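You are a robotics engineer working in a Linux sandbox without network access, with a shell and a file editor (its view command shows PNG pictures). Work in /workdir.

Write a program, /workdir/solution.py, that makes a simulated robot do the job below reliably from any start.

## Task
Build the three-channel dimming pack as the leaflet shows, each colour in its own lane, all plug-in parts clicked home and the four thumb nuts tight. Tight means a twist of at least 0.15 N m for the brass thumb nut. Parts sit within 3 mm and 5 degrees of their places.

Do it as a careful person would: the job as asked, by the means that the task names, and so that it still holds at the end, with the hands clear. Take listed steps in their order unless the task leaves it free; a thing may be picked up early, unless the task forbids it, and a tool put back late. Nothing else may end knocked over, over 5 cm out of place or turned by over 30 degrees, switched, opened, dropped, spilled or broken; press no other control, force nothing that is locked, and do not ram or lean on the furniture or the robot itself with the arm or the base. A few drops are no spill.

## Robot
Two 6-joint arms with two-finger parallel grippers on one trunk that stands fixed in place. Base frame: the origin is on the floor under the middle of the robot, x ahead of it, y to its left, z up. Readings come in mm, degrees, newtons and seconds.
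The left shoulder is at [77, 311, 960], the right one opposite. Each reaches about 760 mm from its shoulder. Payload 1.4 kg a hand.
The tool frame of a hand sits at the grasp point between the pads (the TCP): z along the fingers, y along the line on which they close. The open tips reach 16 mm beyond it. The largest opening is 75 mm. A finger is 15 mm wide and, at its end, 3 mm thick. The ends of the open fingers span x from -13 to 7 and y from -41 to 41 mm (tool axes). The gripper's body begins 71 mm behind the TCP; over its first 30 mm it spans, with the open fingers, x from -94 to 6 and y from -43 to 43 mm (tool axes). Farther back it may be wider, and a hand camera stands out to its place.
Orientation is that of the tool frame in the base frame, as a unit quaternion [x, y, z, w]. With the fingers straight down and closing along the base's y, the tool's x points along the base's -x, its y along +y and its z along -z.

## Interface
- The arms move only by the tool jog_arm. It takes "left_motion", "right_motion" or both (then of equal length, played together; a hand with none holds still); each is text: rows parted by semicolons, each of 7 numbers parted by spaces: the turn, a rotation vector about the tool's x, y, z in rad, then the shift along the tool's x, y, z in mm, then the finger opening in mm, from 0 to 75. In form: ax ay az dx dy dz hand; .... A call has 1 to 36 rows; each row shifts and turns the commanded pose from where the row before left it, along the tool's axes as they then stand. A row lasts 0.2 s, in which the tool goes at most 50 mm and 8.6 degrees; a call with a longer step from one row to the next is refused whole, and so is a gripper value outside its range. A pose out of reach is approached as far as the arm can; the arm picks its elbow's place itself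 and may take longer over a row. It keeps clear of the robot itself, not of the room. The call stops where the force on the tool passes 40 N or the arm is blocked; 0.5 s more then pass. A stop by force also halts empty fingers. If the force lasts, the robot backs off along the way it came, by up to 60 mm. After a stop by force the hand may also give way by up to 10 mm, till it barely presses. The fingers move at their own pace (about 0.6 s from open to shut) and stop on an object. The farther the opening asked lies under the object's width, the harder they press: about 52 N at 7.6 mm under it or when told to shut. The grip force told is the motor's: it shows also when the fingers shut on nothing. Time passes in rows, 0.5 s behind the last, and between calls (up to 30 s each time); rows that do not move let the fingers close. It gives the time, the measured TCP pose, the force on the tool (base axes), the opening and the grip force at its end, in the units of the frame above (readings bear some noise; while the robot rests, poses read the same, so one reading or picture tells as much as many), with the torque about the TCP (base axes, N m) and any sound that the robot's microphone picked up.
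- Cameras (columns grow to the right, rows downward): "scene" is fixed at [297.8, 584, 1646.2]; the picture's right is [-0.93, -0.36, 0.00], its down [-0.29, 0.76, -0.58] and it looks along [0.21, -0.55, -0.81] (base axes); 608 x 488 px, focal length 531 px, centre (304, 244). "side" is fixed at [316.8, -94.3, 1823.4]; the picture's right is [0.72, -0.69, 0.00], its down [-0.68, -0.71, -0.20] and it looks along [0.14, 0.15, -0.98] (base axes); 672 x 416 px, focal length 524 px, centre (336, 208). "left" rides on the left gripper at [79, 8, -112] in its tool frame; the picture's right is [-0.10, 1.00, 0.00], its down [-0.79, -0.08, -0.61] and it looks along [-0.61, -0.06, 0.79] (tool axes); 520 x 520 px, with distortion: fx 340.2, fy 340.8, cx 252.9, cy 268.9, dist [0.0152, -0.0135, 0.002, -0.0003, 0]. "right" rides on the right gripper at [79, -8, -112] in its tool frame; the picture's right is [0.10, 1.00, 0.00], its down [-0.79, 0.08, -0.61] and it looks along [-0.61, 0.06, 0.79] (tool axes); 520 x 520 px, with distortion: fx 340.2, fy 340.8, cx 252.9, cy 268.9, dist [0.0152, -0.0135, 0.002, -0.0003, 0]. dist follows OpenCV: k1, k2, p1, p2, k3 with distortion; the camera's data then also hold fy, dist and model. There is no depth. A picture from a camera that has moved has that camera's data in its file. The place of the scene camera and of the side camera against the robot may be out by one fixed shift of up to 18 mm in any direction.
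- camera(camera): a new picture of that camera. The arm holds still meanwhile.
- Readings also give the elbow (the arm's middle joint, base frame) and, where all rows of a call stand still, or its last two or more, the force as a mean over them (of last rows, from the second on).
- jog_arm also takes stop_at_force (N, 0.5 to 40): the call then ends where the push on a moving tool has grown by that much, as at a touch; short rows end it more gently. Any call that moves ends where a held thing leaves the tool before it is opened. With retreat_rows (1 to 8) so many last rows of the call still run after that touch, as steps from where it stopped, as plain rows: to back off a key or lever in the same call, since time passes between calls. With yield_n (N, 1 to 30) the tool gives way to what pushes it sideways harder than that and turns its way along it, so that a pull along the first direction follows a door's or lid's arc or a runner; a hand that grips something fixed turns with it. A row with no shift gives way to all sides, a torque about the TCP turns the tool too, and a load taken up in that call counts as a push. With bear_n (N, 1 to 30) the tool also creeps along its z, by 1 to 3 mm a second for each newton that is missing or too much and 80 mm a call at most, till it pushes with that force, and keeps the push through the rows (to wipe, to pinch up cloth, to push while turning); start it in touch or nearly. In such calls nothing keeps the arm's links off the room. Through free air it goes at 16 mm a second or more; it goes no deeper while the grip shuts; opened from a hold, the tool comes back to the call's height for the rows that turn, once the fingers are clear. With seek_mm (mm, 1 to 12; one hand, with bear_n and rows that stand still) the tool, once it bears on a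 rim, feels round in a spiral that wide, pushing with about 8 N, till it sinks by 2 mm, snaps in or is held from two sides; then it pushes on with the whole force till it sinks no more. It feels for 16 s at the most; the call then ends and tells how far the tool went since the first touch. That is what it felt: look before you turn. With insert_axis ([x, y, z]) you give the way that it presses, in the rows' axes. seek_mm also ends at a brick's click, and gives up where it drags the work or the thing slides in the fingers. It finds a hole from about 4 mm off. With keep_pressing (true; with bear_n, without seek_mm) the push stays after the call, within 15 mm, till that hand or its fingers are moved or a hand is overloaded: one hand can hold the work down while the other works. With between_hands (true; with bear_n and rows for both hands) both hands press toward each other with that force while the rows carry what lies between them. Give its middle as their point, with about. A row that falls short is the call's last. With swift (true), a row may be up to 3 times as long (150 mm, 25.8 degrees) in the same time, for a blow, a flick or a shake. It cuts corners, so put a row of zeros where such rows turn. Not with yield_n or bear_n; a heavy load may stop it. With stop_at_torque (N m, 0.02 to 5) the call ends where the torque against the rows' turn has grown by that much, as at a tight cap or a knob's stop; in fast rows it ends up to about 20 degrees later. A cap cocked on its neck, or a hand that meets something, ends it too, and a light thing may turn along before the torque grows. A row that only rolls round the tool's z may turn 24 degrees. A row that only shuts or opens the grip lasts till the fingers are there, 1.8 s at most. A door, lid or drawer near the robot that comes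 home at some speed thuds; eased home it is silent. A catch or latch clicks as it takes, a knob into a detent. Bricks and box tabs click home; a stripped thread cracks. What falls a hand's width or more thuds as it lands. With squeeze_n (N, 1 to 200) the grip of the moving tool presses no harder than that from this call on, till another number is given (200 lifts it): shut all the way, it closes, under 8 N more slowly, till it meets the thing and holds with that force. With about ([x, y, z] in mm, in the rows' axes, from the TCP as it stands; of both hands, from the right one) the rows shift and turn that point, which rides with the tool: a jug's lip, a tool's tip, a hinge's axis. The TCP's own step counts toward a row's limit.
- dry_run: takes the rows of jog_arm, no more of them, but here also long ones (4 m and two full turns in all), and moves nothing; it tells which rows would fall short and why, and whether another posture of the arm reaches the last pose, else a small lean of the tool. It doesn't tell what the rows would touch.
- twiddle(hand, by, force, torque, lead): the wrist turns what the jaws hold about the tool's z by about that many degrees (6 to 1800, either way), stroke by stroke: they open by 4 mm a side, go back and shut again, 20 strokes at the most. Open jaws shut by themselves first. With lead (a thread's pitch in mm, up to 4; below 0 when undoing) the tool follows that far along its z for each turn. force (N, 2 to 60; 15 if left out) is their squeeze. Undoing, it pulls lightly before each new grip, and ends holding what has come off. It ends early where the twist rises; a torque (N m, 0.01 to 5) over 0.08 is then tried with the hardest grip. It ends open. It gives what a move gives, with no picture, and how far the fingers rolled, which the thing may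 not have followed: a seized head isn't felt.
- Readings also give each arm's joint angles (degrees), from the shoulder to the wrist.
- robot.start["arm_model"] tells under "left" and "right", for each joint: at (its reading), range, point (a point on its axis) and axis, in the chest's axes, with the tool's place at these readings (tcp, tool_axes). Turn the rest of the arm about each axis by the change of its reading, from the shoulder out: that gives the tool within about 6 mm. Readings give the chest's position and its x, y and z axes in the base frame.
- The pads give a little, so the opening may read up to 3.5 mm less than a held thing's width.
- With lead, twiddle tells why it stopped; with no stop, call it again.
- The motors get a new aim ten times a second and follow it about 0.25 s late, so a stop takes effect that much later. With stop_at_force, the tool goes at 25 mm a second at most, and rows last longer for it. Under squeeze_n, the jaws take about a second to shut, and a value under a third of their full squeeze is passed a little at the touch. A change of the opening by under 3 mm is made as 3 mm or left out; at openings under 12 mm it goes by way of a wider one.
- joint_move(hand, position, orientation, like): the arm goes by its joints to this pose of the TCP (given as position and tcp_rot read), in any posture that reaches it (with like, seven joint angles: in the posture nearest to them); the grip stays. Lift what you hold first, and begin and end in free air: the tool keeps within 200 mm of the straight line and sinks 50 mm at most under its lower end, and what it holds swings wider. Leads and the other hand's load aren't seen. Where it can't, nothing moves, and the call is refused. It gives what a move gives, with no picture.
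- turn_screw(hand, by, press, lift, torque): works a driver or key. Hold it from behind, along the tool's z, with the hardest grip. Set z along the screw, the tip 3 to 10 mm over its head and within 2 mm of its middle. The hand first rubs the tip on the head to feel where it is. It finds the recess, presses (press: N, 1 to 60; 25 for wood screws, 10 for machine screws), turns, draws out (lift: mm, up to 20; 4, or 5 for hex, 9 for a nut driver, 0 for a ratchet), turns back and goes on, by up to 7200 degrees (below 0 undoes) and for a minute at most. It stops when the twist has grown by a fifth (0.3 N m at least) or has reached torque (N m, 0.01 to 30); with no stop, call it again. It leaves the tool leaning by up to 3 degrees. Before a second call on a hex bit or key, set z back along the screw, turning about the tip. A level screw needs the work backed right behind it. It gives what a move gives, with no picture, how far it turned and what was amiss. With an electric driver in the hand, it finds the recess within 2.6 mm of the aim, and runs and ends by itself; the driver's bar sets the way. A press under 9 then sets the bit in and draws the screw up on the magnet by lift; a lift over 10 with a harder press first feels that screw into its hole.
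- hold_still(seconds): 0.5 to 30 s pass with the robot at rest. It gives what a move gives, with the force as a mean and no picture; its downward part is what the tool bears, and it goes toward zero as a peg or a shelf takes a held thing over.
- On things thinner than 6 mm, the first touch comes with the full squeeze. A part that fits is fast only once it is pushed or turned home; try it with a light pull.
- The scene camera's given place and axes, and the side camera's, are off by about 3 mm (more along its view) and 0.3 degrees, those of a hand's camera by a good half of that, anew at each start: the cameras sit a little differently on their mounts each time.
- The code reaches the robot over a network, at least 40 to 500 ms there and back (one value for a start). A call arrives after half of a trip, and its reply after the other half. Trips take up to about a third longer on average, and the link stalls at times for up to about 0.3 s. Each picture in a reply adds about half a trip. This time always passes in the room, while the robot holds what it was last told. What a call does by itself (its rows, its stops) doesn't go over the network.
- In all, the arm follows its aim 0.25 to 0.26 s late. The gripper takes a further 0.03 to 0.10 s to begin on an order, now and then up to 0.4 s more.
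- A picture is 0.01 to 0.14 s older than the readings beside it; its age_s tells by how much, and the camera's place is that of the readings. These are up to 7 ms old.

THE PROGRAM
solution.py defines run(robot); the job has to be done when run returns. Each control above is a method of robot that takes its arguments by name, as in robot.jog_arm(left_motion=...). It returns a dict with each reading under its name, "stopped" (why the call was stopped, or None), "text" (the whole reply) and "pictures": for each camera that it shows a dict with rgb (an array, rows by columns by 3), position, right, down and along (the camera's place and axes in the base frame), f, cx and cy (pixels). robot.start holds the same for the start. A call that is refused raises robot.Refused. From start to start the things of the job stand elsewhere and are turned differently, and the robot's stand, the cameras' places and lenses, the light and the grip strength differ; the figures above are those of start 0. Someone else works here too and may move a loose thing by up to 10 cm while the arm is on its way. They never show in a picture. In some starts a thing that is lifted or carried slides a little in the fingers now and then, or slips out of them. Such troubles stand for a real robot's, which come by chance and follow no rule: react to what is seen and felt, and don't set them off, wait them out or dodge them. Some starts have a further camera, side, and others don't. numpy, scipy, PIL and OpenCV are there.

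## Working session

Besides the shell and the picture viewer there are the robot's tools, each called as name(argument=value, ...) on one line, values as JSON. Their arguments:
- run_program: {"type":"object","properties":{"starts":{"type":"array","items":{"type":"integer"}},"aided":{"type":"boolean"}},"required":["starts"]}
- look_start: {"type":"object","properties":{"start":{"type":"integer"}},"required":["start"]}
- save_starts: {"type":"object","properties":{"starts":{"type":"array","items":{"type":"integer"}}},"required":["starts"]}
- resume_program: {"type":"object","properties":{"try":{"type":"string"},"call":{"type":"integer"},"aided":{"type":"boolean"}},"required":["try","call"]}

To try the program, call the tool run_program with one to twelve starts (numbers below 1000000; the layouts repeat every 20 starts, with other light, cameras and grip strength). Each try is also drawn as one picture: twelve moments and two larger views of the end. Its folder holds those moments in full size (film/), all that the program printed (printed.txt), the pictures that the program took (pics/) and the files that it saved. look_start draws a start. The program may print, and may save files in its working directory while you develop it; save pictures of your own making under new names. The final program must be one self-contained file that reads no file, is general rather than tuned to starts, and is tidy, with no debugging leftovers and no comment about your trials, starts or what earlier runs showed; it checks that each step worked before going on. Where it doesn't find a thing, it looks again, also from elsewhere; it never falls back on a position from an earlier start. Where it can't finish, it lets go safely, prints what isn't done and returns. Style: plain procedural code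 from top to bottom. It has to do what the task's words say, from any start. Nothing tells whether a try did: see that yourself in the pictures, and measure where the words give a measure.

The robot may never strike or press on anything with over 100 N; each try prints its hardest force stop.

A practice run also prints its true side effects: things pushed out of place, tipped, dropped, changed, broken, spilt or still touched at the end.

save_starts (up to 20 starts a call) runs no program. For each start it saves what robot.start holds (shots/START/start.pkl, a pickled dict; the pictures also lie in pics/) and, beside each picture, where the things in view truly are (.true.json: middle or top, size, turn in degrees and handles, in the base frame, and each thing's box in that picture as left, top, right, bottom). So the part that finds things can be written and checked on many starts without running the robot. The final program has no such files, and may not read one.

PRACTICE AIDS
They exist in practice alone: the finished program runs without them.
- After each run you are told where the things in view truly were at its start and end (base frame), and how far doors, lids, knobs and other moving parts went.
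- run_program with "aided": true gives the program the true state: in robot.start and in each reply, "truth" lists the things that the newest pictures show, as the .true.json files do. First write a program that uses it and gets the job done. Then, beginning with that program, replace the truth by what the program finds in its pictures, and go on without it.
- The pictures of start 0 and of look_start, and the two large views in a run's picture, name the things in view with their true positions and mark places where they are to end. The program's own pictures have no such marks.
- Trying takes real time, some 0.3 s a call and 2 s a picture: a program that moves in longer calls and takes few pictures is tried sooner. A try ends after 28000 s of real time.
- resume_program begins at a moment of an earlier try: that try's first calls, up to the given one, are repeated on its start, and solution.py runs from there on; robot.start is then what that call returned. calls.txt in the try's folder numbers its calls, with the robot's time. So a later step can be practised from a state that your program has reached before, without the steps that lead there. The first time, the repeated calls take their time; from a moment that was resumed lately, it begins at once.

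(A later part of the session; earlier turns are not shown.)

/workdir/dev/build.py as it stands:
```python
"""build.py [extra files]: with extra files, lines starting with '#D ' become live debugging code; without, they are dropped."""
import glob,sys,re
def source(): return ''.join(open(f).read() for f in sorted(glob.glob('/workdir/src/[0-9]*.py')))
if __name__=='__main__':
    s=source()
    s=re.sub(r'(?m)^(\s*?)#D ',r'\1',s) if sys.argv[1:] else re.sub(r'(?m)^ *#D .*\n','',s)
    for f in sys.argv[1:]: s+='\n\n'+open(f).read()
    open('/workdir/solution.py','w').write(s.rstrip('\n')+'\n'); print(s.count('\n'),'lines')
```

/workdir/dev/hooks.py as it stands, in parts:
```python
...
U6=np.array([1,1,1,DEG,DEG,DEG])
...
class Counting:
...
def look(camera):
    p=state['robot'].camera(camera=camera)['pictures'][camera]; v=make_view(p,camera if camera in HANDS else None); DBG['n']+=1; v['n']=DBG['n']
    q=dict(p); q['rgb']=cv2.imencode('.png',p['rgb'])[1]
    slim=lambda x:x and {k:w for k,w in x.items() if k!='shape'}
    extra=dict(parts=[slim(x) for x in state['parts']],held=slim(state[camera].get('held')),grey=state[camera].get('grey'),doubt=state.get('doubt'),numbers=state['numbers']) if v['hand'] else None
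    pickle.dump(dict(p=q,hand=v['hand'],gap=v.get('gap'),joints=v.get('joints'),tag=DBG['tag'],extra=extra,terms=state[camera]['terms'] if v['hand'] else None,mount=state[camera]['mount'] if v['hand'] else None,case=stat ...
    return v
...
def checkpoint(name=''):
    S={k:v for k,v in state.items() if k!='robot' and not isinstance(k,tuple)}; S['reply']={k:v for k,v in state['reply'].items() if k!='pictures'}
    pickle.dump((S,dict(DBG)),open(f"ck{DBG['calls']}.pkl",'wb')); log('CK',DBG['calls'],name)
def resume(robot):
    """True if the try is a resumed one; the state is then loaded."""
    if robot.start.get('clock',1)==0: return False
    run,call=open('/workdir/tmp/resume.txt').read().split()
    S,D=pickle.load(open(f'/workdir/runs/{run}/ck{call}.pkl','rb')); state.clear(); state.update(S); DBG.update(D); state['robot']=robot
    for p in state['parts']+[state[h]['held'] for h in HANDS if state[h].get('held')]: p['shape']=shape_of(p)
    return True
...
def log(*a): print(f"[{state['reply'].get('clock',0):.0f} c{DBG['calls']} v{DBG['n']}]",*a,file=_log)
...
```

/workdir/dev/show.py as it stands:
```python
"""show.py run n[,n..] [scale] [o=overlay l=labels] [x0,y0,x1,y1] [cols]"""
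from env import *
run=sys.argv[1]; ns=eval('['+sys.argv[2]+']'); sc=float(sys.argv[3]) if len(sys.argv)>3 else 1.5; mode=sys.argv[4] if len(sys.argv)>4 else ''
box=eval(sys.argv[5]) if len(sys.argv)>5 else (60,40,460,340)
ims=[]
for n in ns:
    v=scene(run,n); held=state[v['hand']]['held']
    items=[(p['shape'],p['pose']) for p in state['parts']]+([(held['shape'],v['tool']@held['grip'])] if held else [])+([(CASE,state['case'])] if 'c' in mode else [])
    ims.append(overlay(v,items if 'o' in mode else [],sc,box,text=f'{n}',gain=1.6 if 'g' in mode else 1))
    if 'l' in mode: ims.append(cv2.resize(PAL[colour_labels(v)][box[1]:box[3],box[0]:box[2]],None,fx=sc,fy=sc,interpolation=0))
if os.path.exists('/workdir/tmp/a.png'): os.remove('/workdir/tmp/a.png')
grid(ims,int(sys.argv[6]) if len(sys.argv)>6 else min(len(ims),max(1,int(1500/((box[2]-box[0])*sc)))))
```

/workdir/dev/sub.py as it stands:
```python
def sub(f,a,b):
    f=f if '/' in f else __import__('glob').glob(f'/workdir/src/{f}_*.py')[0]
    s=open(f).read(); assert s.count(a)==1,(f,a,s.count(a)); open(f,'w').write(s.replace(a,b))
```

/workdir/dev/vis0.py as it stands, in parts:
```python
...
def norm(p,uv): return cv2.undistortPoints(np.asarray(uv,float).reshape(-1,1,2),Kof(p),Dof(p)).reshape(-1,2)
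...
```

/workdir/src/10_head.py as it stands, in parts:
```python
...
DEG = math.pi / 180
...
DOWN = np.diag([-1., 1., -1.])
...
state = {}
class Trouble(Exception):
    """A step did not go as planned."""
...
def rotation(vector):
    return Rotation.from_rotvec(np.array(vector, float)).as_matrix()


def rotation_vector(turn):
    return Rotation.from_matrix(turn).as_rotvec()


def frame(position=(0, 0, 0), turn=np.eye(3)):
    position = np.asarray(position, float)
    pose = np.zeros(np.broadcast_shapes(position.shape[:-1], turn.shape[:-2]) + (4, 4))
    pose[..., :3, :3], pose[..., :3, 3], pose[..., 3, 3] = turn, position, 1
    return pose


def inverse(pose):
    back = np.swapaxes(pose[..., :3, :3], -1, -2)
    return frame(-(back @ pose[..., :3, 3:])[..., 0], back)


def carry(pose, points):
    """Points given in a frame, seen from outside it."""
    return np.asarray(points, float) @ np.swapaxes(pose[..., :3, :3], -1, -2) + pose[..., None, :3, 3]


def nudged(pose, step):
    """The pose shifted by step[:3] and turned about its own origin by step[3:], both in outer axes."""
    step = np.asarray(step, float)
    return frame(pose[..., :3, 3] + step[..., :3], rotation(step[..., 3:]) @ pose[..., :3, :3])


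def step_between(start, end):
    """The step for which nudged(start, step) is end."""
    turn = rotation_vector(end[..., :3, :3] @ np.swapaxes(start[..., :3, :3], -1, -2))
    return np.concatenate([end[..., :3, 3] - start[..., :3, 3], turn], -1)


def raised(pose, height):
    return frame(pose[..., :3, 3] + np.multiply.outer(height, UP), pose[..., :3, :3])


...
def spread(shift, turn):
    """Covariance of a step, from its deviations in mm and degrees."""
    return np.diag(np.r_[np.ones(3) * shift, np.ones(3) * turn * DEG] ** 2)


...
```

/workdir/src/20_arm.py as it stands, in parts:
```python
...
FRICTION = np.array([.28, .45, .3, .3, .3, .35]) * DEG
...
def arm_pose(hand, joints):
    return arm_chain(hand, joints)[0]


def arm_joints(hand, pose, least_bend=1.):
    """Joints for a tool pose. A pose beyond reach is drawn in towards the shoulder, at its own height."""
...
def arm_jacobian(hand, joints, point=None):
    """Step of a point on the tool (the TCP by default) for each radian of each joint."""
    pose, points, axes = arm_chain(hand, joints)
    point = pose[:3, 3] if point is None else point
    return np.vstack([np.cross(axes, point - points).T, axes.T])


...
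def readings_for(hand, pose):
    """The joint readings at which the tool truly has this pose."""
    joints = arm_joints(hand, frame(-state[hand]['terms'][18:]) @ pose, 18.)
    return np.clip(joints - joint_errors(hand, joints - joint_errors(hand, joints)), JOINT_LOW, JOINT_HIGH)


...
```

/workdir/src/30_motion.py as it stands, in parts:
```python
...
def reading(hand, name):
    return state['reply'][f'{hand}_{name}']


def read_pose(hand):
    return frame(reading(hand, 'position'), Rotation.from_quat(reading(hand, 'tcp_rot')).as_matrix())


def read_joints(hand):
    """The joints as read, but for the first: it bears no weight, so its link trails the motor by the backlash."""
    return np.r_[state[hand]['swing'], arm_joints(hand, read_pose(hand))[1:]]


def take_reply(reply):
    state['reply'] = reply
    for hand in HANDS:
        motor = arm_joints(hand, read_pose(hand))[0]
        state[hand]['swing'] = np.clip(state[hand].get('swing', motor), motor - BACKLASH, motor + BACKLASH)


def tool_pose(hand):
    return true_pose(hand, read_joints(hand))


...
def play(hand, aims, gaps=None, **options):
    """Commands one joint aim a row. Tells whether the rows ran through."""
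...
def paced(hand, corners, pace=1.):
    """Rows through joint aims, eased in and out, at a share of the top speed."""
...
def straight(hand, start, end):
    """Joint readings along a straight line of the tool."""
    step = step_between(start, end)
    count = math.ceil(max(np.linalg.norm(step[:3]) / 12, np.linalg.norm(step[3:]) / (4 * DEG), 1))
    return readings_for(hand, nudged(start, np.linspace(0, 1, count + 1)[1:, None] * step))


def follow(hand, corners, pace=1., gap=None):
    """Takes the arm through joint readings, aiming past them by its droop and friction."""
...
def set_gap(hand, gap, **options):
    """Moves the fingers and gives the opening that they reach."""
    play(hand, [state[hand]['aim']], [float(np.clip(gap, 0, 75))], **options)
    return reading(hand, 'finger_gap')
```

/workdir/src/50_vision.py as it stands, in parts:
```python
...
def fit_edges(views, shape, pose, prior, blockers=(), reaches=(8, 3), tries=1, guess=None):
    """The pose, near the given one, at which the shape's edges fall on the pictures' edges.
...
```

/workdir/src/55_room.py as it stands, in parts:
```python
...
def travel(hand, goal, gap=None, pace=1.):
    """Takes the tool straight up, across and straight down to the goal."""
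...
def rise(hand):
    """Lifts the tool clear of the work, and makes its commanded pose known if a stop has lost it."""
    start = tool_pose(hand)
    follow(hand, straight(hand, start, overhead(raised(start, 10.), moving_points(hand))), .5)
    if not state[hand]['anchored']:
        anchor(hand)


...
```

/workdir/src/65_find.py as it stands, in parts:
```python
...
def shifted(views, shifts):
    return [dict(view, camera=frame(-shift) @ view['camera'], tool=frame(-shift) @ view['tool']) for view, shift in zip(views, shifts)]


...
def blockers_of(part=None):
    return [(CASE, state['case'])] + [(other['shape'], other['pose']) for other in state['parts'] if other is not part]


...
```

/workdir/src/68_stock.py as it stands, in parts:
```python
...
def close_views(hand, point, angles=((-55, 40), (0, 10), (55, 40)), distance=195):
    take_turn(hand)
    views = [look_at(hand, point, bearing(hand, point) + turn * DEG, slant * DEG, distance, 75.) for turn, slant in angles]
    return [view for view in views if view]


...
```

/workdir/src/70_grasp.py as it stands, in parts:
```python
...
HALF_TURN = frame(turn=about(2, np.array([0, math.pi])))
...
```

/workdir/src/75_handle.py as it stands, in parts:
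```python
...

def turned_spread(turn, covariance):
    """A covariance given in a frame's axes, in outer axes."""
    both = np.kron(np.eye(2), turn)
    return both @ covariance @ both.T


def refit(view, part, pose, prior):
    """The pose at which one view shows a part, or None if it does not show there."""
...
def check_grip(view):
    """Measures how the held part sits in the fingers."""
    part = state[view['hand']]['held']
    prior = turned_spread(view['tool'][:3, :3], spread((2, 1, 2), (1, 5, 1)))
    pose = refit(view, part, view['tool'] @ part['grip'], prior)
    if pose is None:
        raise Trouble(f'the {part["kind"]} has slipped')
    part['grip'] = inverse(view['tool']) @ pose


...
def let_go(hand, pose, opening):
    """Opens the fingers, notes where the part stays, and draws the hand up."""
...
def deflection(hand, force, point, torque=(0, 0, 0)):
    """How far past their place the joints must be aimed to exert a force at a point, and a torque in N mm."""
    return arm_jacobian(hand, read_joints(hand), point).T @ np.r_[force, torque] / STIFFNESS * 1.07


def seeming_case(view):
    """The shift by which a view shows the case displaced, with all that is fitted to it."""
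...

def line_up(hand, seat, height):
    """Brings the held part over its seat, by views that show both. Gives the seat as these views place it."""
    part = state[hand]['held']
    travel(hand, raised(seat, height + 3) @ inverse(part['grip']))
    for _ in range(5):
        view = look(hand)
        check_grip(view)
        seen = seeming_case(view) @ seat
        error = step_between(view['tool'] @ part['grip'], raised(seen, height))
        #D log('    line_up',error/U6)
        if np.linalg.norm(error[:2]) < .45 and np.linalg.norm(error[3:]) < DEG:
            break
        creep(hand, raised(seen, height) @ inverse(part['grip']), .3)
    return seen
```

```bash
cd /workdir; cat runs/019_start0/log.txt | grep -v 'refit\|case match' | cut -d']' -f2- | cut -c1-260
```

```text
 SEEN hover [ 0.08  0.51  9.97  0.29 -0.06 -0.24] F [14.8, 7.5, -2.0]
 landing [ 1.44 -0.01  0.69 -0.32 -0.26  0.3 ]
 landing [ 0.15  1.09  0.65  0.31 -0.28 -0.16]
 landing [-0.75  1.08  0.28  0.13 -0.06  0.27]
 landing [ 0.48 -0.98 -0.19 -0.14 -0.26 -0.31]
 SEEN hover2 [ 1.19 -1.51 11.55 -0.26 -0.54 -0.36] F [0.9, 1.2, 1.9]
 SEEN down [ 0.9  -1.87  7.56 -0.33 -0.21 -0.15] F [1.7, 1.1, 4.0]
 SEEN 3N [-0.57 -0.36  6.54  0.05  1.5   0.57] F [8.3, 3.6, 0.7]
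 rows 4 3 : [[1.0, 0.0, 0.0001], [0.0, 1.0, 0.0], [-0.0001, 0.0, 1.0]]
 SEEN 10N [-0.7  -0.24  5.72  0.    1.36  1.03] F [-4.5, -2.8, 5.0]
 rows 6 5 : [[1.0, 0.0, 0.0001], [0.0, 1.0, 0.0], [-0.0001, 0.0, 1.0]]
 SEEN 15N [-0.67 -0.1   5.4  -0.14  1.36  1.42] F [3.2, 2.5, 4.0]
 rows 7 6 : [[1.0, 0.0, 0.0001], [0.0, 1.0, 0.0], [-0.0001, 0.0, 1.0]]
 SEEN 20N [-0.69 -0.08  5.22 -0.17  1.26  1.24] F [0.8, 0.4, 2.1]
   !! jog_arm stopped in row 11 (right hand): the arm was blocked; the commanded pose is now the measured one []
 rows 9 7 : 1
stopped in row 11 (right hand): the arm was blocked; the commanded pose is now the measured one
 SEEN 25N [-0.86 -0.01  5.1  -0.13  0.64  1.31] F [-15.2, -9.4, 2.7]
 SEEN pull 3 [-0.47  0.07  5.17 -0.44  1.39  1.37] F [-9.7, -3.8, -1.6]
```

```bash
cd /workdir/dev; python3 show.py 19 61,67 3 g "150,150,370,330"; cp ../tmp/a.png ../tmp/b.png;  python3 show.py 16 60,61 3 g "150,150,370,330"; python3 -c "
import cv2,numpy as np
cv2.imwrite('../tmp/a.png',np.vstack([cv2.imread('../tmp/b.png'),cv2.imread('../tmp/a.png')]))"
```

```text
(no output)
```

View /workdir/tmp/a.png

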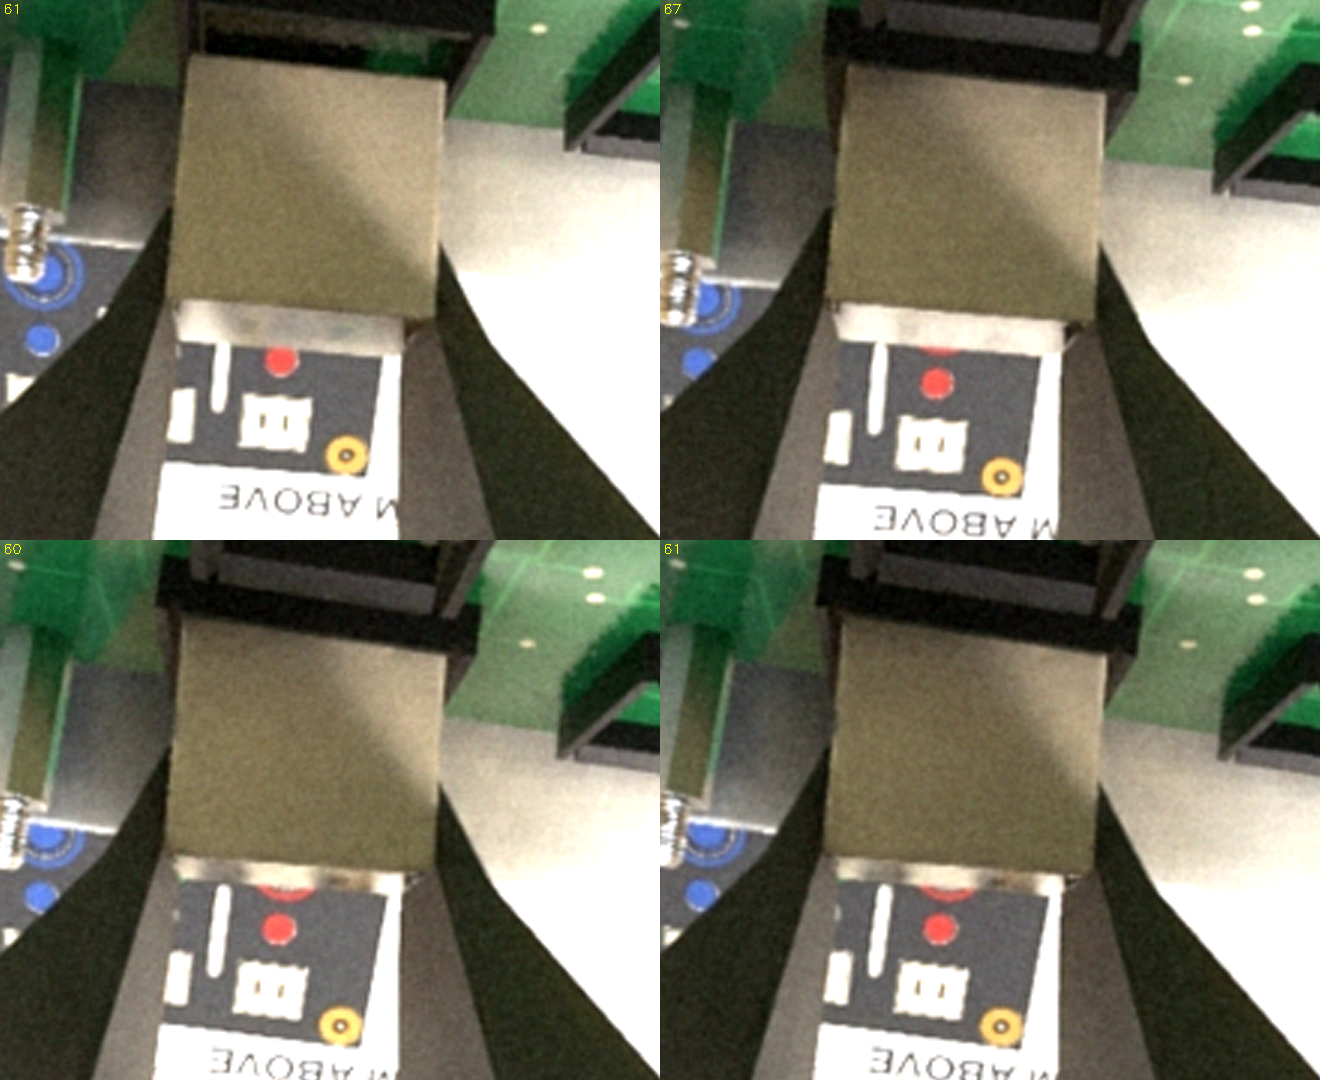

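```bash
cd /workdir; cat > dev/x4.py <<'EOF'
def run(robot):
    robot=Counting(robot); resume(robot); hand='right'; arm=state[hand]; part=arm['held']
    seat=state['case']@frame([37,-62,16]); 
    if (seat[:3,0]@(tool_pose(hand)@part['grip'])[:3,0])<0: seat=seat@HALF_TURN[1]
    def see(t):
        v=look(hand); s=seeming_case(v)@seat
        if 'grip' in part: check_grip(v); P=v['tool']@part['grip']
        else: P=refit(v,part,raised(s,2.),spread((1,1,3),2))
        log('SEEN',t,step_between(s,P)/U6,'F',reading(hand,'wrist_force')); return s
    seen=see('hover')
    follow(hand,straight(hand,tool_pose(hand),raised(seen,3.)@inverse(part['grip'])),.15); see('down')
    q=read_joints(hand); base=q+arm['droop']; d=deflection(hand,[0,0,-1],seen[:3,3]); Jm=arm_jacobian(hand,q,seen[:3,3])
    def tw(t): return np.linalg.solve(Jm,np.array(t)*U6)
    for name,ts in (('yaw',[[0,0,0,0,0,a] for a in (1,2,3,1.5,0,-1.5,-3,-1.5,0,2,0,-1,0)]),('tilt',[[0,0,0,2*math.sin(a),2*math.cos(a),0] for a in np.arange(12)*.9]+[[0]*6])):
        play(hand,[base+2*d,base+4*d]+[base+4*d+tw(t) for t in ts]); see(name)
    play(hand,paced(hand,[arm['aim'],base+1*d],.4))
    let_go(hand,seat,8); see('free')
    # fingertip push
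    tip=np.array([.5,0,15.]); T=tool_pose(hand); top=seen[:3,3]+[0,0,16+2]
    goal=frame(top-T[:3,:3]@tip,T[:3,:3])
    follow(hand,straight(hand,T,raised(goal,25.)),.3); set_gap(hand,10); seen=see('above'); goal[:3,3]=seen[:3,3]+[0,0,18]-T[:3,:3]@tip
    follow(hand,straight(hand,tool_pose(hand),raised(goal,-2.)),.2); see('touch'); checkpoint('touch')
    base=read_joints(hand)+arm['droop']; d=deflection(hand,[0,0,-1],carry(tool_pose(hand),[tip])[0])
    for F in (6,10,15,20,25,30,35,45):
        up=paced(hand,[arm['aim'],base+F*d],.6); dn=paced(hand,[base+F*d,base+2*d],.8)
        ok=play(hand,np.vstack([up,dn])); log('rows',len(up),len(dn),state['reply']['text'].split('1.0]]')[-1],carry(inverse(seen)@tool_pose(hand),[tip])); see(f'{F}N')
        if not ok: break
EOF
python3 dev/build.py dev/hooks.py dev/x4.py; echo "014_start0 158" > tmp/resume.txt
```

```text
1462 lines
```

resume_program(try="014_start0", call=158)

```text
start 0: the program ran to its end; ended at 228 s after 26 calls; force stops 0; side effects: none; picture: runs/020_start0/film.png
truly, at the start (base frame, mm): black face plate middle [626.0, -253.0, 778.0], turned -90.0 degrees; white outlet module middle [659.0, 323.0, 767.0], turned -90.0 degrees; white outlet module middle [659.0, 253.0, 767.0], turned -90.0 degrees; white outlet module middle [659.0, 183.0, 767.0], turned -90.0 degrees; yellow fuse middle [438.0, 337.0, 757.0], turned -103.0 degrees; yellow fuse middle [575.0, 227.0, 757.0], turned -4.0 degrees; yellow fuse middle [558.0, 192.0, 757.0], turned -33.0 degrees; red dimmer module middle [524.0, 253.0, 774.0], turned -90.0 degrees; green dimmer module middle [477.0, 67.0, 766.0], turned -111.0 degrees; blue dimmer module middle [577.0, 336.0, 766.0], turned 30.0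 degrees; brass thumb nut middle [465.0, 394.0, 752.0], turned 0.0 degrees; brass thumb nut middle [396.0, 158.0, 757.0], turned 123.0 degrees; brass thumb nut middle [484.0, 193.0, 757.0], turned -63.0 degrees; brass thumb nut middle [382.0, 202.0, 746.0], turned -27.0 degrees; red lamp lens middle [494.0, -311.0, 758.0], turned 68.0 degrees; green lamp lens middle [426.0, -346.0, 758.0], turned -166.0 degrees
truly, at the end (base frame, mm): black face plate middle [626.0, -253.0, 778.0], turned -90.0 degrees; white outlet module middle [659.0, 323.0, 767.0], turned -90.0 degrees; white outlet module middle [659.0, 253.0, 767.0], turned -90.0 degrees; white outlet module middle [636.0, -52.0, 779.0], turned -90.0 degrees; yellow fuse middle [438.0, 337.0, 757.0], turned -103.0 degrees; yellow fuse middle [575.0, 227.0, 757.0], turned -4.0 degrees; yellow fuse middle [558.0, 192.0, 757.0], turned -33.0 degrees; red dimmer module middle [524.0, 253.0, 774.0], turned -90.0 degrees; green dimmer module middle [477.0, 67.0, 766.0], turned -111.0 degrees; blue dimmer module middle [577.0, 336.0, 766.0], turned 30.0 degrees; brass thumb nut middle [465.0, 394.0, 752.0], turned 0.0 degrees; brass thumb nut middle [396.0, 158.0, 757.0], turned 123.0 degrees; brass thumb nut middle [484.0, 193.0, 757.0], turned -63.0 degrees; brass thumb nut middle [382.0, 202.0, 746.0], turned -27.0 degrees; red lamp lens middle [494.0, -311.0, 758.0], turned 68.0 degrees; green lamp lens middle [426.0, -346.0, 758.0], turned -166.0 degrees
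```

```bash
cd /workdir; cat runs/020_start0/log.txt | grep -v 'refit\|case match' | cut -d']' -f2- | cut -c1-260
```

```text
 SEEN hover [ 0.08  0.51  9.97  0.29 -0.06 -0.24] F [14.8, 7.5, -2.0]
 SEEN down [ 2.32  0.8   7.89 -0.05 -0.77  0.2 ] F [1.3, 0.3, 1.9]
 SEEN yaw [ 4.54  0.86  7.74  0.16 -1.13  0.3 ] F [-1.1, 0.0, 3.7]
 SEEN tilt [ 3.15  0.74  7.63 -0.27 -1.46  0.67] F [-4.0, -1.1, 4.6]
 SEEN free [-0.29 -0.07  3.91  0.07 -6.1   0.21] F [-12.0, -5.1, -1.5]
 SEEN above [-0.17 -0.08  2.89 -0.94 -5.44 -0.58] F [1.3, -0.5, -0.4]
 SEEN touch [-0.32 -0.04  3.97  0.2  -7.06 -0.54] F [-1.1, -1.2, 5.4]
 CK 174 touch
 rows 3 3  [[ 1.3   1.28 23.02]]
 SEEN 6N [-0.65 -0.06  4.43  0.   -3.84 -0.84] F [3.2, 1.5, 2.1]
 rows 4 4  [[ 1.    1.47 22.29]]
 SEEN 10N [-0.77 -0.09  3.81  0.07 -7.78 -0.78] F [-12.2, -5.2, 1.8]
 rows 6 5  [[-0.07  0.24 22.14]]
 SEEN 15N [-0.33 -0.03  3.98 -0.54 -6.64 -0.88] F [-12.9, -5.3, 1.5]
 rows 8 6  [[-0.12  0.36 22.25]]
 SEEN 20N [-0.48 -0.06  4.04 -0.46 -6.46 -0.87] F [-7.6, -3.3, 1.7]
   !! jog_arm stopped in row 11 (right hand): the arm was blocked (hand on something outside); the commanded pose is now the measured one []
 rows 9 7 
stops so far: 1
]
 SEEN 25N [ 0.15  0.02  3.86 -0.52 -8.34 -0.12] F [-11.5, -6.6, 0.8]
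```

```bash
cd /workdir; cat > dev/x4.py <<'EOF'
def run(robot):
    robot=Counting(robot); resume(robot); hand='right'; arm=state[hand]
    seat=state['case']@frame([37,-62,16]); part=state['parts'][-1]
    rise(hand); V=close_views(hand,seat[:3,3]-[0,0,10],((-70,45),(0,10),(0,45),(70,45)),150)
    sh=[(seeming_case(v)@seat)[:3,3]-seat[:3,3] for v in V]
    f=fit_edges(shifted(V,sh),part['shape'],raised(seat,3.),spread(2,4),blockers_of(part),(8,4,2.5),20); log(step_between(seat,f['pose'])/U6,f['match'],f['shifts'])
EOF
python3 dev/build.py dev/hooks.py dev/x4.py; echo "020_start0 174" > tmp/resume.txt
```

```text
1441 lines
```

resume_program(try="020_start0", call=174)

```text
start 0: the program ran to its end; ended at 224 s after 9 calls; force stops 0; side effects: none; picture: runs/021_start0/film.png
truly, at the start (base frame, mm): black face plate middle [626.0, -253.0, 778.0], turned -90.0 degrees; white outlet module middle [659.0, 323.0, 767.0], turned -90.0 degrees; white outlet module middle [659.0, 253.0, 767.0], turned -90.0 degrees; white outlet module middle [659.0, 183.0, 767.0], turned -90.0 degrees; yellow fuse middle [438.0, 337.0, 757.0], turned -103.0 degrees; yellow fuse middle [575.0, 227.0, 757.0], turned -4.0 degrees; yellow fuse middle [558.0, 192.0, 757.0], turned -33.0 degrees; red dimmer module middle [524.0, 253.0, 774.0], turned -90.0 degrees; green dimmer module middle [477.0, 67.0, 766.0], turned -111.0 degrees; blue dimmer module middle [577.0, 336.0, 766.0], turned 30.0 degrees; brass thumb nut middle [465.0, 394.0, 752.0], turned 0.0 degrees; brass thumb nut middle [396.0, 158.0, 757.0], turned 123.0 degrees; brass thumb nut middle [484.0, 193.0, 757.0], turned -63.0 degrees; brass thumb nut middle [382.0, 202.0, 746.0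], turned -27.0 degrees; red lamp lens middle [494.0, -311.0, 758.0], turned 68.0 degrees; green lamp lens middle [426.0, -346.0, 758.0], turned -166.0 degrees
truly, at the end (base frame, mm): black face plate middle [626.0, -253.0, 778.0], turned -90.0 degrees; white outlet module middle [659.0, 323.0, 767.0], turned -90.0 degrees; white outlet module middle [659.0, 253.0, 767.0], turned -90.0 degrees; white outlet module middle [635.0, -53.0, 779.0], turned -91.0 degrees; yellow fuse middle [438.0, 337.0, 757.0], turned -103.0 degrees; yellow fuse middle [575.0, 227.0, 757.0], turned -4.0 degrees; yellow fuse middle [558.0, 192.0, 757.0], turned -33.0 degrees; red dimmer module middle [524.0, 253.0, 774.0], turned -90.0 degrees; green dimmer module middle [477.0, 67.0, 766.0], turned -111.0 degrees; blue dimmer module middle [577.0, 336.0, 766.0], turned 30.0 degrees; brass thumb nut middle [465.0, 394.0, 752.0], turned 0.0 degrees; brass thumb nut middle [396.0, 158.0, 757.0], turned 123.0 degrees; brass thumb nut middle [484.0, 193.0, 757.0], turned -63.0 degrees; brass thumb nut middle [382.0, 202.0, 746.0], turned -27.0 degrees; red lamp lens middle [494.0, -311.0, 758.0], turned 68.0 degrees; green lamp lens middle [426.0, -346.0, 758.0], turned -166.0 degrees
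```

```bash
cd /workdir; cat runs/021_start0/log.txt | cut -c1-260; cd dev; python3 show.py 21 67,68,69,70 3.5 g "160,20,360,190" 2
```

```text
[223 c183 v70]     case match 0.74 n 435 [-0.22  0.36 -0.89 -0.15  0.06 -0.07]
[223 c183 v70]     case match 0.81 n 830 [-0.07  0.15  0.36 -0.13 -0.13  0.17]
[223 c183 v70]     case match 0.80 n 839 [-0.07 -0.34  0.35  0.03 -0.02  0.17]
[223 c183 v70]     case match 0.72 n 741 [-0.32 -0.34 -1.11 -0.1  -0.03  0.27]
[223 c183 v70] [ -0.64   0.29   3.06  -0.22 -16.06  -0.74] 0.8174503849611482 [[ 0.13 -0.47  0.18]
 [ 0.1   0.17 -0.22]
 [ 0.01  0.1  -0.14]
 [-0.65  0.38  0.22]]
```

View /workdir/tmp/a.png

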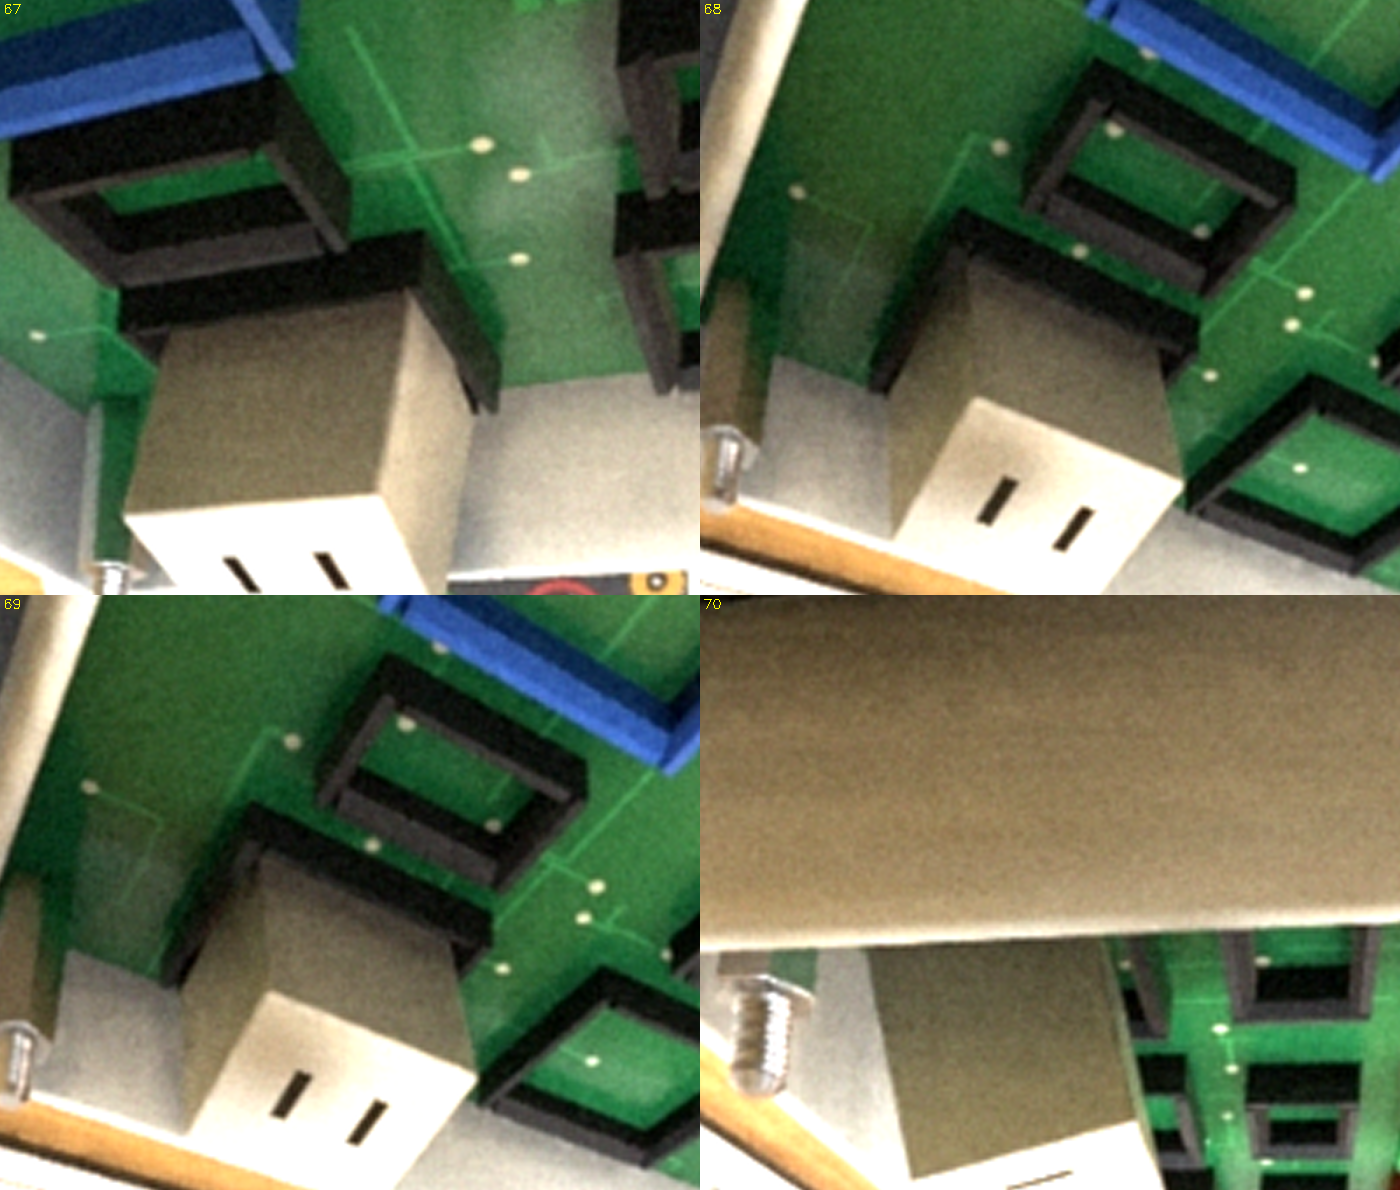

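```bash
cd /workdir; cat > dev/x4.py <<'EOF'
def jm(hand,joints):
    pose = arm_pose(hand, joints); side = 1 if hand == 'left' else -1
    like = np.insert(joints / DEG * [-side, 1, 1, 1, side, side] + [0, 0, 90, 90, 90, 0], 2, 0)
    take_reply(state['robot'].joint_move(hand=hand, position=pose[:3, 3].tolist(), like=like.tolist(), orientation=Rotation.from_matrix(pose[:3, :3]).as_quat().tolist())); state[hand]['aim']=joints
def run(robot):
    robot=Counting(robot); resume(robot); hand='right'; arm=state[hand]
    def J():
        j=np.delete(reading(hand,'joint angles'),2); return ((j-[0,0,90,90,90,0])/[1,1,1,1,-1,-1]*DEG+arm_joints(hand,read_pose(hand)))/2
    home=raised(tool_pose(hand),35); follow(hand,straight(hand,tool_pose(hand),home),.3)
    for name,mv in (('jm',lambda a:jm(hand,a)),('jog',lambda a:play(hand,[a])),('stop',lambda a:play(hand,[a],stop_at_force=39)),('yield',lambda a:play(hand,[a],yield_n=30))):
      for j in (0,1):
        q0=J(); mid=q0+np.array([.1,-.3,0,-.35,-.3,0])*DEG; mv(mid); q0=J(); out=[]; t=state['reply']['clock']
        for s in list(np.arange(.3,1.3,.08)):
            a=mid.copy(); a[j]+=s*DEG*(1 if name in('jm','stop') else -1); mv(a); out.append((J()-q0)/DEG)
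        out=np.array(out); log(name,'joint',j,' '.join('%.2f'%x for x in out[:,j]),'others ptp',np.ptp(out,axis=0),(state['reply']['clock']-t)/13)
EOF
python3 dev/build.py dev/hooks.py dev/x4.py; echo "014_start0 158" > tmp/resume.txt
```

```text
1450 lines
```

resume_program(try="014_start0", call=158)

```text
start 0: the program ran to its end; ended at 285 s after 113 calls; force stops 0; side effects: pack outlet2 is still touched; picture: runs/022_start0/film.png
truly, at the start (base frame, mm): black face plate middle [626.0, -253.0, 778.0], turned -90.0 degrees; white outlet module middle [659.0, 323.0, 767.0], turned -90.0 degrees; white outlet module middle [659.0, 253.0, 767.0], turned -90.0 degrees; white outlet module middle [659.0, 183.0, 767.0], turned -90.0 degrees; yellow fuse middle [438.0, 337.0, 757.0], turned -103.0 degrees; yellow fuse middle [575.0, 227.0, 757.0], turned -4.0 degrees; yellow fuse middle [558.0, 192.0, 757.0], turned -33.0 degrees; red dimmer module middle [524.0, 253.0, 774.0], turned -90.0 degrees; green dimmer module middle [477.0, 67.0, 766.0], turned -111.0 degrees; blue dimmer module middle [577.0, 336.0, 766.0], turned 30.0 degrees; brass thumb nut middle [465.0, 394.0, 752.0], turned 0.0 degrees; brass thumb nut middle [396.0, 158.0, 757.0], turned 123.0 degrees; brass thumb nut middle [484.0, 193.0, 757.0], turned -63.0 degrees; brass thumb nut middle [382.0, 202.0, 746.0], turned -27.0 degrees; red lamp lens middle [494.0, -311.0, 758.0], turned 68.0 degrees; green lamp lens middle [426.0, -346.0, 758.0], turned -166.0 degrees
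truly, at the end (base frame, mm): black face plate middle [626.0, -253.0, 778.0], turned -90.0 degrees; white outlet module middle [659.0, 323.0, 767.0], turned -90.0 degrees; white outlet module middle [659.0, 253.0, 767.0], turned -90.0 degrees; white outlet module middle [641.0, -46.0, 829.0], turned -89.0 degrees; yellow fuse middle [438.0, 337.0, 757.0], turned -103.0 degrees; yellow fuse middle [575.0, 227.0, 757.0], turned -4.0 degrees; yellow fuse middle [558.0, 192.0, 757.0], turned -33.0 degrees; red dimmer module middle [524.0, 253.0, 774.0], turned -90.0 degrees; green dimmer module middle [477.0, 67.0, 766.0], turned -111.0 degrees; blue dimmer module middle [577.0, 336.0, 766.0], turned 30.0 degrees; brass thumb nut middle [465.0, 394.0, 752.0], turned 0.0 degrees; brass thumb nut middle [396.0, 158.0, 757.0], turned 123.0 degrees; brass thumb nut middle [484.0, 193.0, 757.0], turned -63.0 degrees; brass thumb nut middle [382.0, 202.0, 746.0], turned -27.0 degrees; red lamp lens middle [494.0, -311.0, 758.0], turned 68.0 degrees; green lamp lens middle [426.0, -346.0, 758.0], turned -166.0 degrees
```

```bash
cd /workdir; cat runs/022_start0/log.txt | cut -d']' -f2- | cut -c1-260
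```

```text
 jm joint 0 0.24 0.28 0.48 0.59 0.62 0.72 0.81 0.89 0.99 0.98 1.11 1.18 1.31 others ptp [1.07 0.11 0.33 0.33 0.23 0.25] 0.7692307692307693
 jm joint 1 -0.00 -0.01 0.08 0.11 0.11 0.11 0.17 0.16 0.19 0.25 0.26 0.75 0.68 others ptp [0.24 0.76 0.85 1.01 0.28 0.1 ] 0.7615384615384619
 jog joint 0 -0.21 -0.18 -0.28 -0.42 -0.44 -0.57 -0.68 -0.71 -0.77 -0.77 -0.88 -0.90 -0.99 others ptp [0.81 0.15 0.95 0.7  0.31 0.25] 0.7769230769230765
 jog joint 1 -0.21 -0.26 -0.24 -0.28 -0.32 -0.35 -0.32 -0.70 -0.73 -0.81 -0.79 -0.81 -0.93 others ptp [0.15 0.72 0.6  0.51 0.36 0.26] 0.7846153846153837
 stop joint 0 0.35 0.37 0.46 0.56 0.65 0.69 0.79 0.96 0.97 1.09 1.09 1.19 1.20 others ptp [0.85 0.11 1.06 0.98 0.15 0.18] 0.7692307692307693
 stop joint 1 0.18 0.13 0.13 0.23 0.23 0.22 0.60 0.48 0.48 0.53 0.53 1.14 1.16 others ptp [0.1  1.03 1.03 1.07 0.16 0.13] 0.7615384615384642
 yield joint 0 -0.20 -0.30 -0.31 -0.39 -0.51 -0.58 -0.58 -0.68 -0.79 -0.88 -0.97 -0.98 -1.09 others ptp [0.89 0.16 0.24 0.19 0.28 0.28] 0.7538461538461547
 yield joint 1 -0.15 -0.20 -0.21 -0.11 -0.16 -0.41 -0.24 -0.30 -0.35 -0.32 -0.55 -0.52 -0.57 others ptp [0.22 0.46 1.11 0.93 0.16 0.16] 0.7846153846153837
```

```bash
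cd /workdir; python3 - <<'EOF'
import sys; sys.path.insert(0,'dev')
from sub import sub
sub('75',"spread((2, 1, 2), (1, 5, 1)))","spread((2, 1, 2), (.15, 5, .15)))")
s=open('src/75_handle.py').read()
s=s[:s.index('def line_up')]+'''def come_down(hand, goal, bias, depth=0.):
    """Descends evenly on the goal, aimed off by a bias, and on past it by a depth."""
    joints = straight(hand, raised(nudged(goal, bias), RUN_UP), raised(nudged(goal, bias), -depth))
    top = readings_for(hand, raised(nudged(goal, bias), RUN_UP))
    lag = state[hand]['droop'] + FRICTION * np.clip((joints[-1] - top) / (.8 * DEG), -1, 1)
    rows = [paced(hand, [state[hand]['aim'], top + state[hand]['droop']], .4), paced(hand, np.vstack([top, joints]) + lag, .13)]
    if not play(hand, np.vstack(rows)):
        raise Trouble(f'the {hand} arm was stopped: {state["reply"]["stopped"]}')


def line_up(hand, seat, height):
    """Rehearses the descent on a seat, by views that show both part and seat.

    Gives the seat as these views place it, and the bias with which the tool has to be aimed.
    """
    part, seen, bias = state[hand]['held'], seat, np.zeros(6)
    travel(hand, raised(seat, height + RUN_UP) @ inverse(part['grip']))
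    for count in range(1, 6):
        goal = raised(seen, height + 3 * (count == 1)) @ inverse(part['grip'])
        come_down(hand, goal, bias)
        miss = step_between(tool_pose(hand), goal)
        bias += miss * (.9, .55, .45, .45, .45)[count - 1]
        view = look(hand)
        check_grip(view)
        seen = nudged(seen, step_between(seen, seeming_case(view) @ seat) / min(count, 2))
        #D log('    line_up miss',miss/U6,'off',step_between(raised(seen,height),view['tool']@part['grip'])/U6)
        if count > 1 and np.linalg.norm(miss[:2]) < 1.3:
            break
    return seen, bias
'''
s=s.replace('def turned_spread','RUN_UP = 18.\n\n\ndef turned_spread',1)
open('src/75_handle.py','w').write(s)
EOF
cat > dev/x4.py <<'EOF'
def run(robot):
    robot=Counting(robot); resume(robot); hand='right'; arm=state[hand]; part=arm['held']
    seat=state['case']@frame([37,-62,16]); 
    if (seat[:3,0]@(tool_pose(hand)@part['grip'])[:3,0])<0: seat=seat@HALF_TURN[1]
    a=rotation_vector(part['grip'][:3,:3]@np.linalg.inv(DOWN)); 
    y=part['grip'][:3,1]; y=y*np.sign(y[1]); part['grip'][:3,:3]=rotation(np.cross(y,[0,1,0]))@part['grip'][:3,:3]
    def see(t):
        v=look(hand); s=seeming_case(v)@seat
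        check_grip(v); P=v['tool']@part['grip']
        log('SEEN',t,step_between(s,P)/U6,'F',reading(hand,'wrist_force')); return step_between(s,P)
    seen,bias=line_up(hand,seat,10)
    for k in range(4):
        come_down(hand,raised(seen,10.)@inverse(part['grip']),bias,14.); e=see('down')
        base=arm['aim'].copy(); q=read_joints(hand); d=deflection(hand,[0,0,-1],seen[:3,3]); Jm=arm_jacobian(hand,q,seen[:3,3])
        def tw(t): return np.linalg.solve(Jm,np.array(t)*U6)
        ts=[[0,0,0,0,0,a] for a in (1,2,3,1.5,0,-1.5,-3,-1.5,0,2,0,-1,0)]
        play(hand,[base+1.5*d,base+3*d]+[base+3*d+tw(t) for t in ts]); e=see('yaw')
        if e[2]<3.5 and k>1: break
        play(hand,paced(hand,[arm['aim'],base],.4))
    checkpoint('in')
    for F in (7,10,14,18,22,26,30,35):
        up=paced(hand,[arm['aim'],base+F*d],.7); dn=paced(hand,[base+F*d,base+2*d],.8)
        ok=play(hand,np.vstack([up,dn])); log('rows',len(up),len(dn),state['reply']['text'].split('1.0]]')[-1]); see(f'{F}N')
        if not ok: break
    base=read_joints(hand)+arm['droop']
    play(hand,paced(hand,[arm['aim'],base-4*d],.4)); see('pull 4')
EOF
python3 dev/build.py dev/hooks.py dev/x4.py; echo "014_start0 158" > tmp/resume.txt
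```

```text
1479 lines
```

resume_program(try="014_start0", call=158)

```text
start 0: the program crashed; ended at 224 s after 19 calls; force stops 0; side effects: pack outlet2 is still touched; picture: runs/023_start0/film.png
truly, at the start (base frame, mm): black face plate middle [626.0, -253.0, 778.0], turned -90.0 degrees; white outlet module middle [659.0, 323.0, 767.0], turned -90.0 degrees; white outlet module middle [659.0, 253.0, 767.0], turned -90.0 degrees; white outlet module middle [659.0, 183.0, 767.0], turned -90.0 degrees; yellow fuse middle [438.0, 337.0, 757.0], turned -103.0 degrees; yellow fuse middle [575.0, 227.0, 757.0], turned -4.0 degrees; yellow fuse middle [558.0, 192.0, 757.0], turned -33.0 degrees; red dimmer module middle [524.0, 253.0, 774.0], turned -90.0 degrees; green dimmer module middle [477.0, 67.0, 766.0], turned -111.0 degrees; blue dimmer module middle [577.0, 336.0, 766.0], turned 30.0 degrees; brass thumb nut middle [465.0, 394.0, 752.0], turned 0.0 degrees; brass thumb nut middle [396.0, 158.0, 757.0], turned 123.0 degrees; brass thumb nut middle [484.0, 193.0, 757.0], turned -63.0 degrees; brass thumb nut middle [382.0, 202.0, 746.0], turned -27.0 degrees; red lamp lens middle [494.0, -311.0, 758.0], turned 68.0 degrees; green lamp lens middle [426.0, -346.0, 758.0], turned -166.0 degrees
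truly, at the end (base frame, mm): black face plate middle [626.0, -253.0, 778.0], turned -90.0 degrees; white outlet module middle [659.0, 323.0, 767.0], turned -90.0 degrees; white outlet module middle [659.0, 253.0, 767.0], turned -90.0 degrees; white outlet module middle [630.0, -56.0, 781.0], turned -91.0 degrees; yellow fuse middle [438.0, 337.0, 757.0], turned -103.0 degrees; yellow fuse middle [575.0, 227.0, 757.0], turned -4.0 degrees; yellow fuse middle [558.0, 192.0, 757.0], turned -33.0 degrees; red dimmer module middle [524.0, 253.0, 774.0], turned -90.0 degrees; green dimmer module middle [477.0, 67.0, 766.0], turned -111.0 degrees; blue dimmer module middle [577.0, 336.0, 766.0], turned 30.0 degrees; brass thumb nut middle [465.0, 394.0, 752.0], turned 0.0 degrees; brass thumb nut middle [396.0, 158.0, 757.0], turned 123.0 degrees; brass thumb nut middle [484.0, 193.0, 757.0], turned -63.0 degrees; brass thumb nut middle [382.0, 202.0, 746.0], turned -27.0 degrees; red lamp lens middle [494.0, -311.0, 758.0], turned 68.0 degrees; green lamp lens middle [426.0, -346.0, 758.0], turned -166.0 degrees
Traceback (most recent call last):
  File "solution.py", line 1466, in run
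    come_down(hand,raised(seen,10.)@inverse(part['grip']),bias,14.); e=see('down')
                                                                       ~~~^^^^^^^^
  File "solution.py", line 1461, in see
    v=look(hand); s=seeming_case(v)@seat
                    ~~~~~~~~~~~~^^^
  File "solution.py", line 1379, in seeming_case
    raise Trouble('the case could not be made out')
<run_path>.Trouble: the case could not be made out
```

```bash
cd /workdir; cat runs/023_start0/log.txt | grep -v 'refit\|case match' | cut -d']' -f2- | cut -c1-260
```

```text
     line_up miss [-0.18  0.52  0.08 -0.11  0.14  0.04] off [ 0.25  0.39  3.91  0.49 -0.27 -0.12]
     line_up miss [ 1.35  0.64  1.73  0.26 -0.36  0.02] off [-0.72 -0.39 -1.72 -0.2   0.29 -0.01]
     line_up miss [-0.78 -0.57 -0.28 -0.11  0.33 -0.1 ] off [-0.02  0.64  0.22  0.14 -0.2   0.01]
 SEEN down [ 0.79  1.16  7.69  0.07 -0.2  -0.16] F [9.8, 5.1, 3.4]
 SEEN yaw [-0.22  0.21  5.6  -1.02  2.06  0.11] F [-3.9, -1.5, 6.0]
 SEEN down [-0.77  0.13  5.48 -0.84 -0.08 -0.05] F [3.6, 2.4, 5.8]
 SEEN yaw [-0.93  0.2   4.87 -1.17 -0.19  0.16] F [-6.4, -3.2, 6.4]
```

```bash
cd /workdir; tail -5 runs/023_start0/log.txt; cd dev; python3 show.py 23 63,64,66,67 2.6 goc "120,120,390,330" 2
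```

```text
[216 c172 v65] SEEN down [-0.77  0.13  5.48 -0.84 -0.08 -0.05] F [3.6, 2.4, 5.8]
[220 c174 v66]     case match 0.69 n 495 [ 0.49 -2.15 -2.8  -0.01  0.38 -0.07]
[220 c174 v66]     refit outlet misfit 0.37 match 0.81 0.61 n 58 col 1.00 [-0.14 -0.    0.03 -0.06  0.01  0.  ]
[220 c174 v66] SEEN yaw [-0.93  0.2   4.87 -1.17 -0.19  0.16] F [-6.4, -3.2, 6.4]
[224 c177 v67]     case match 0.41 n 482 [ 0.48 -2.42 -2.24 -0.07  1.19 -0.93]
```

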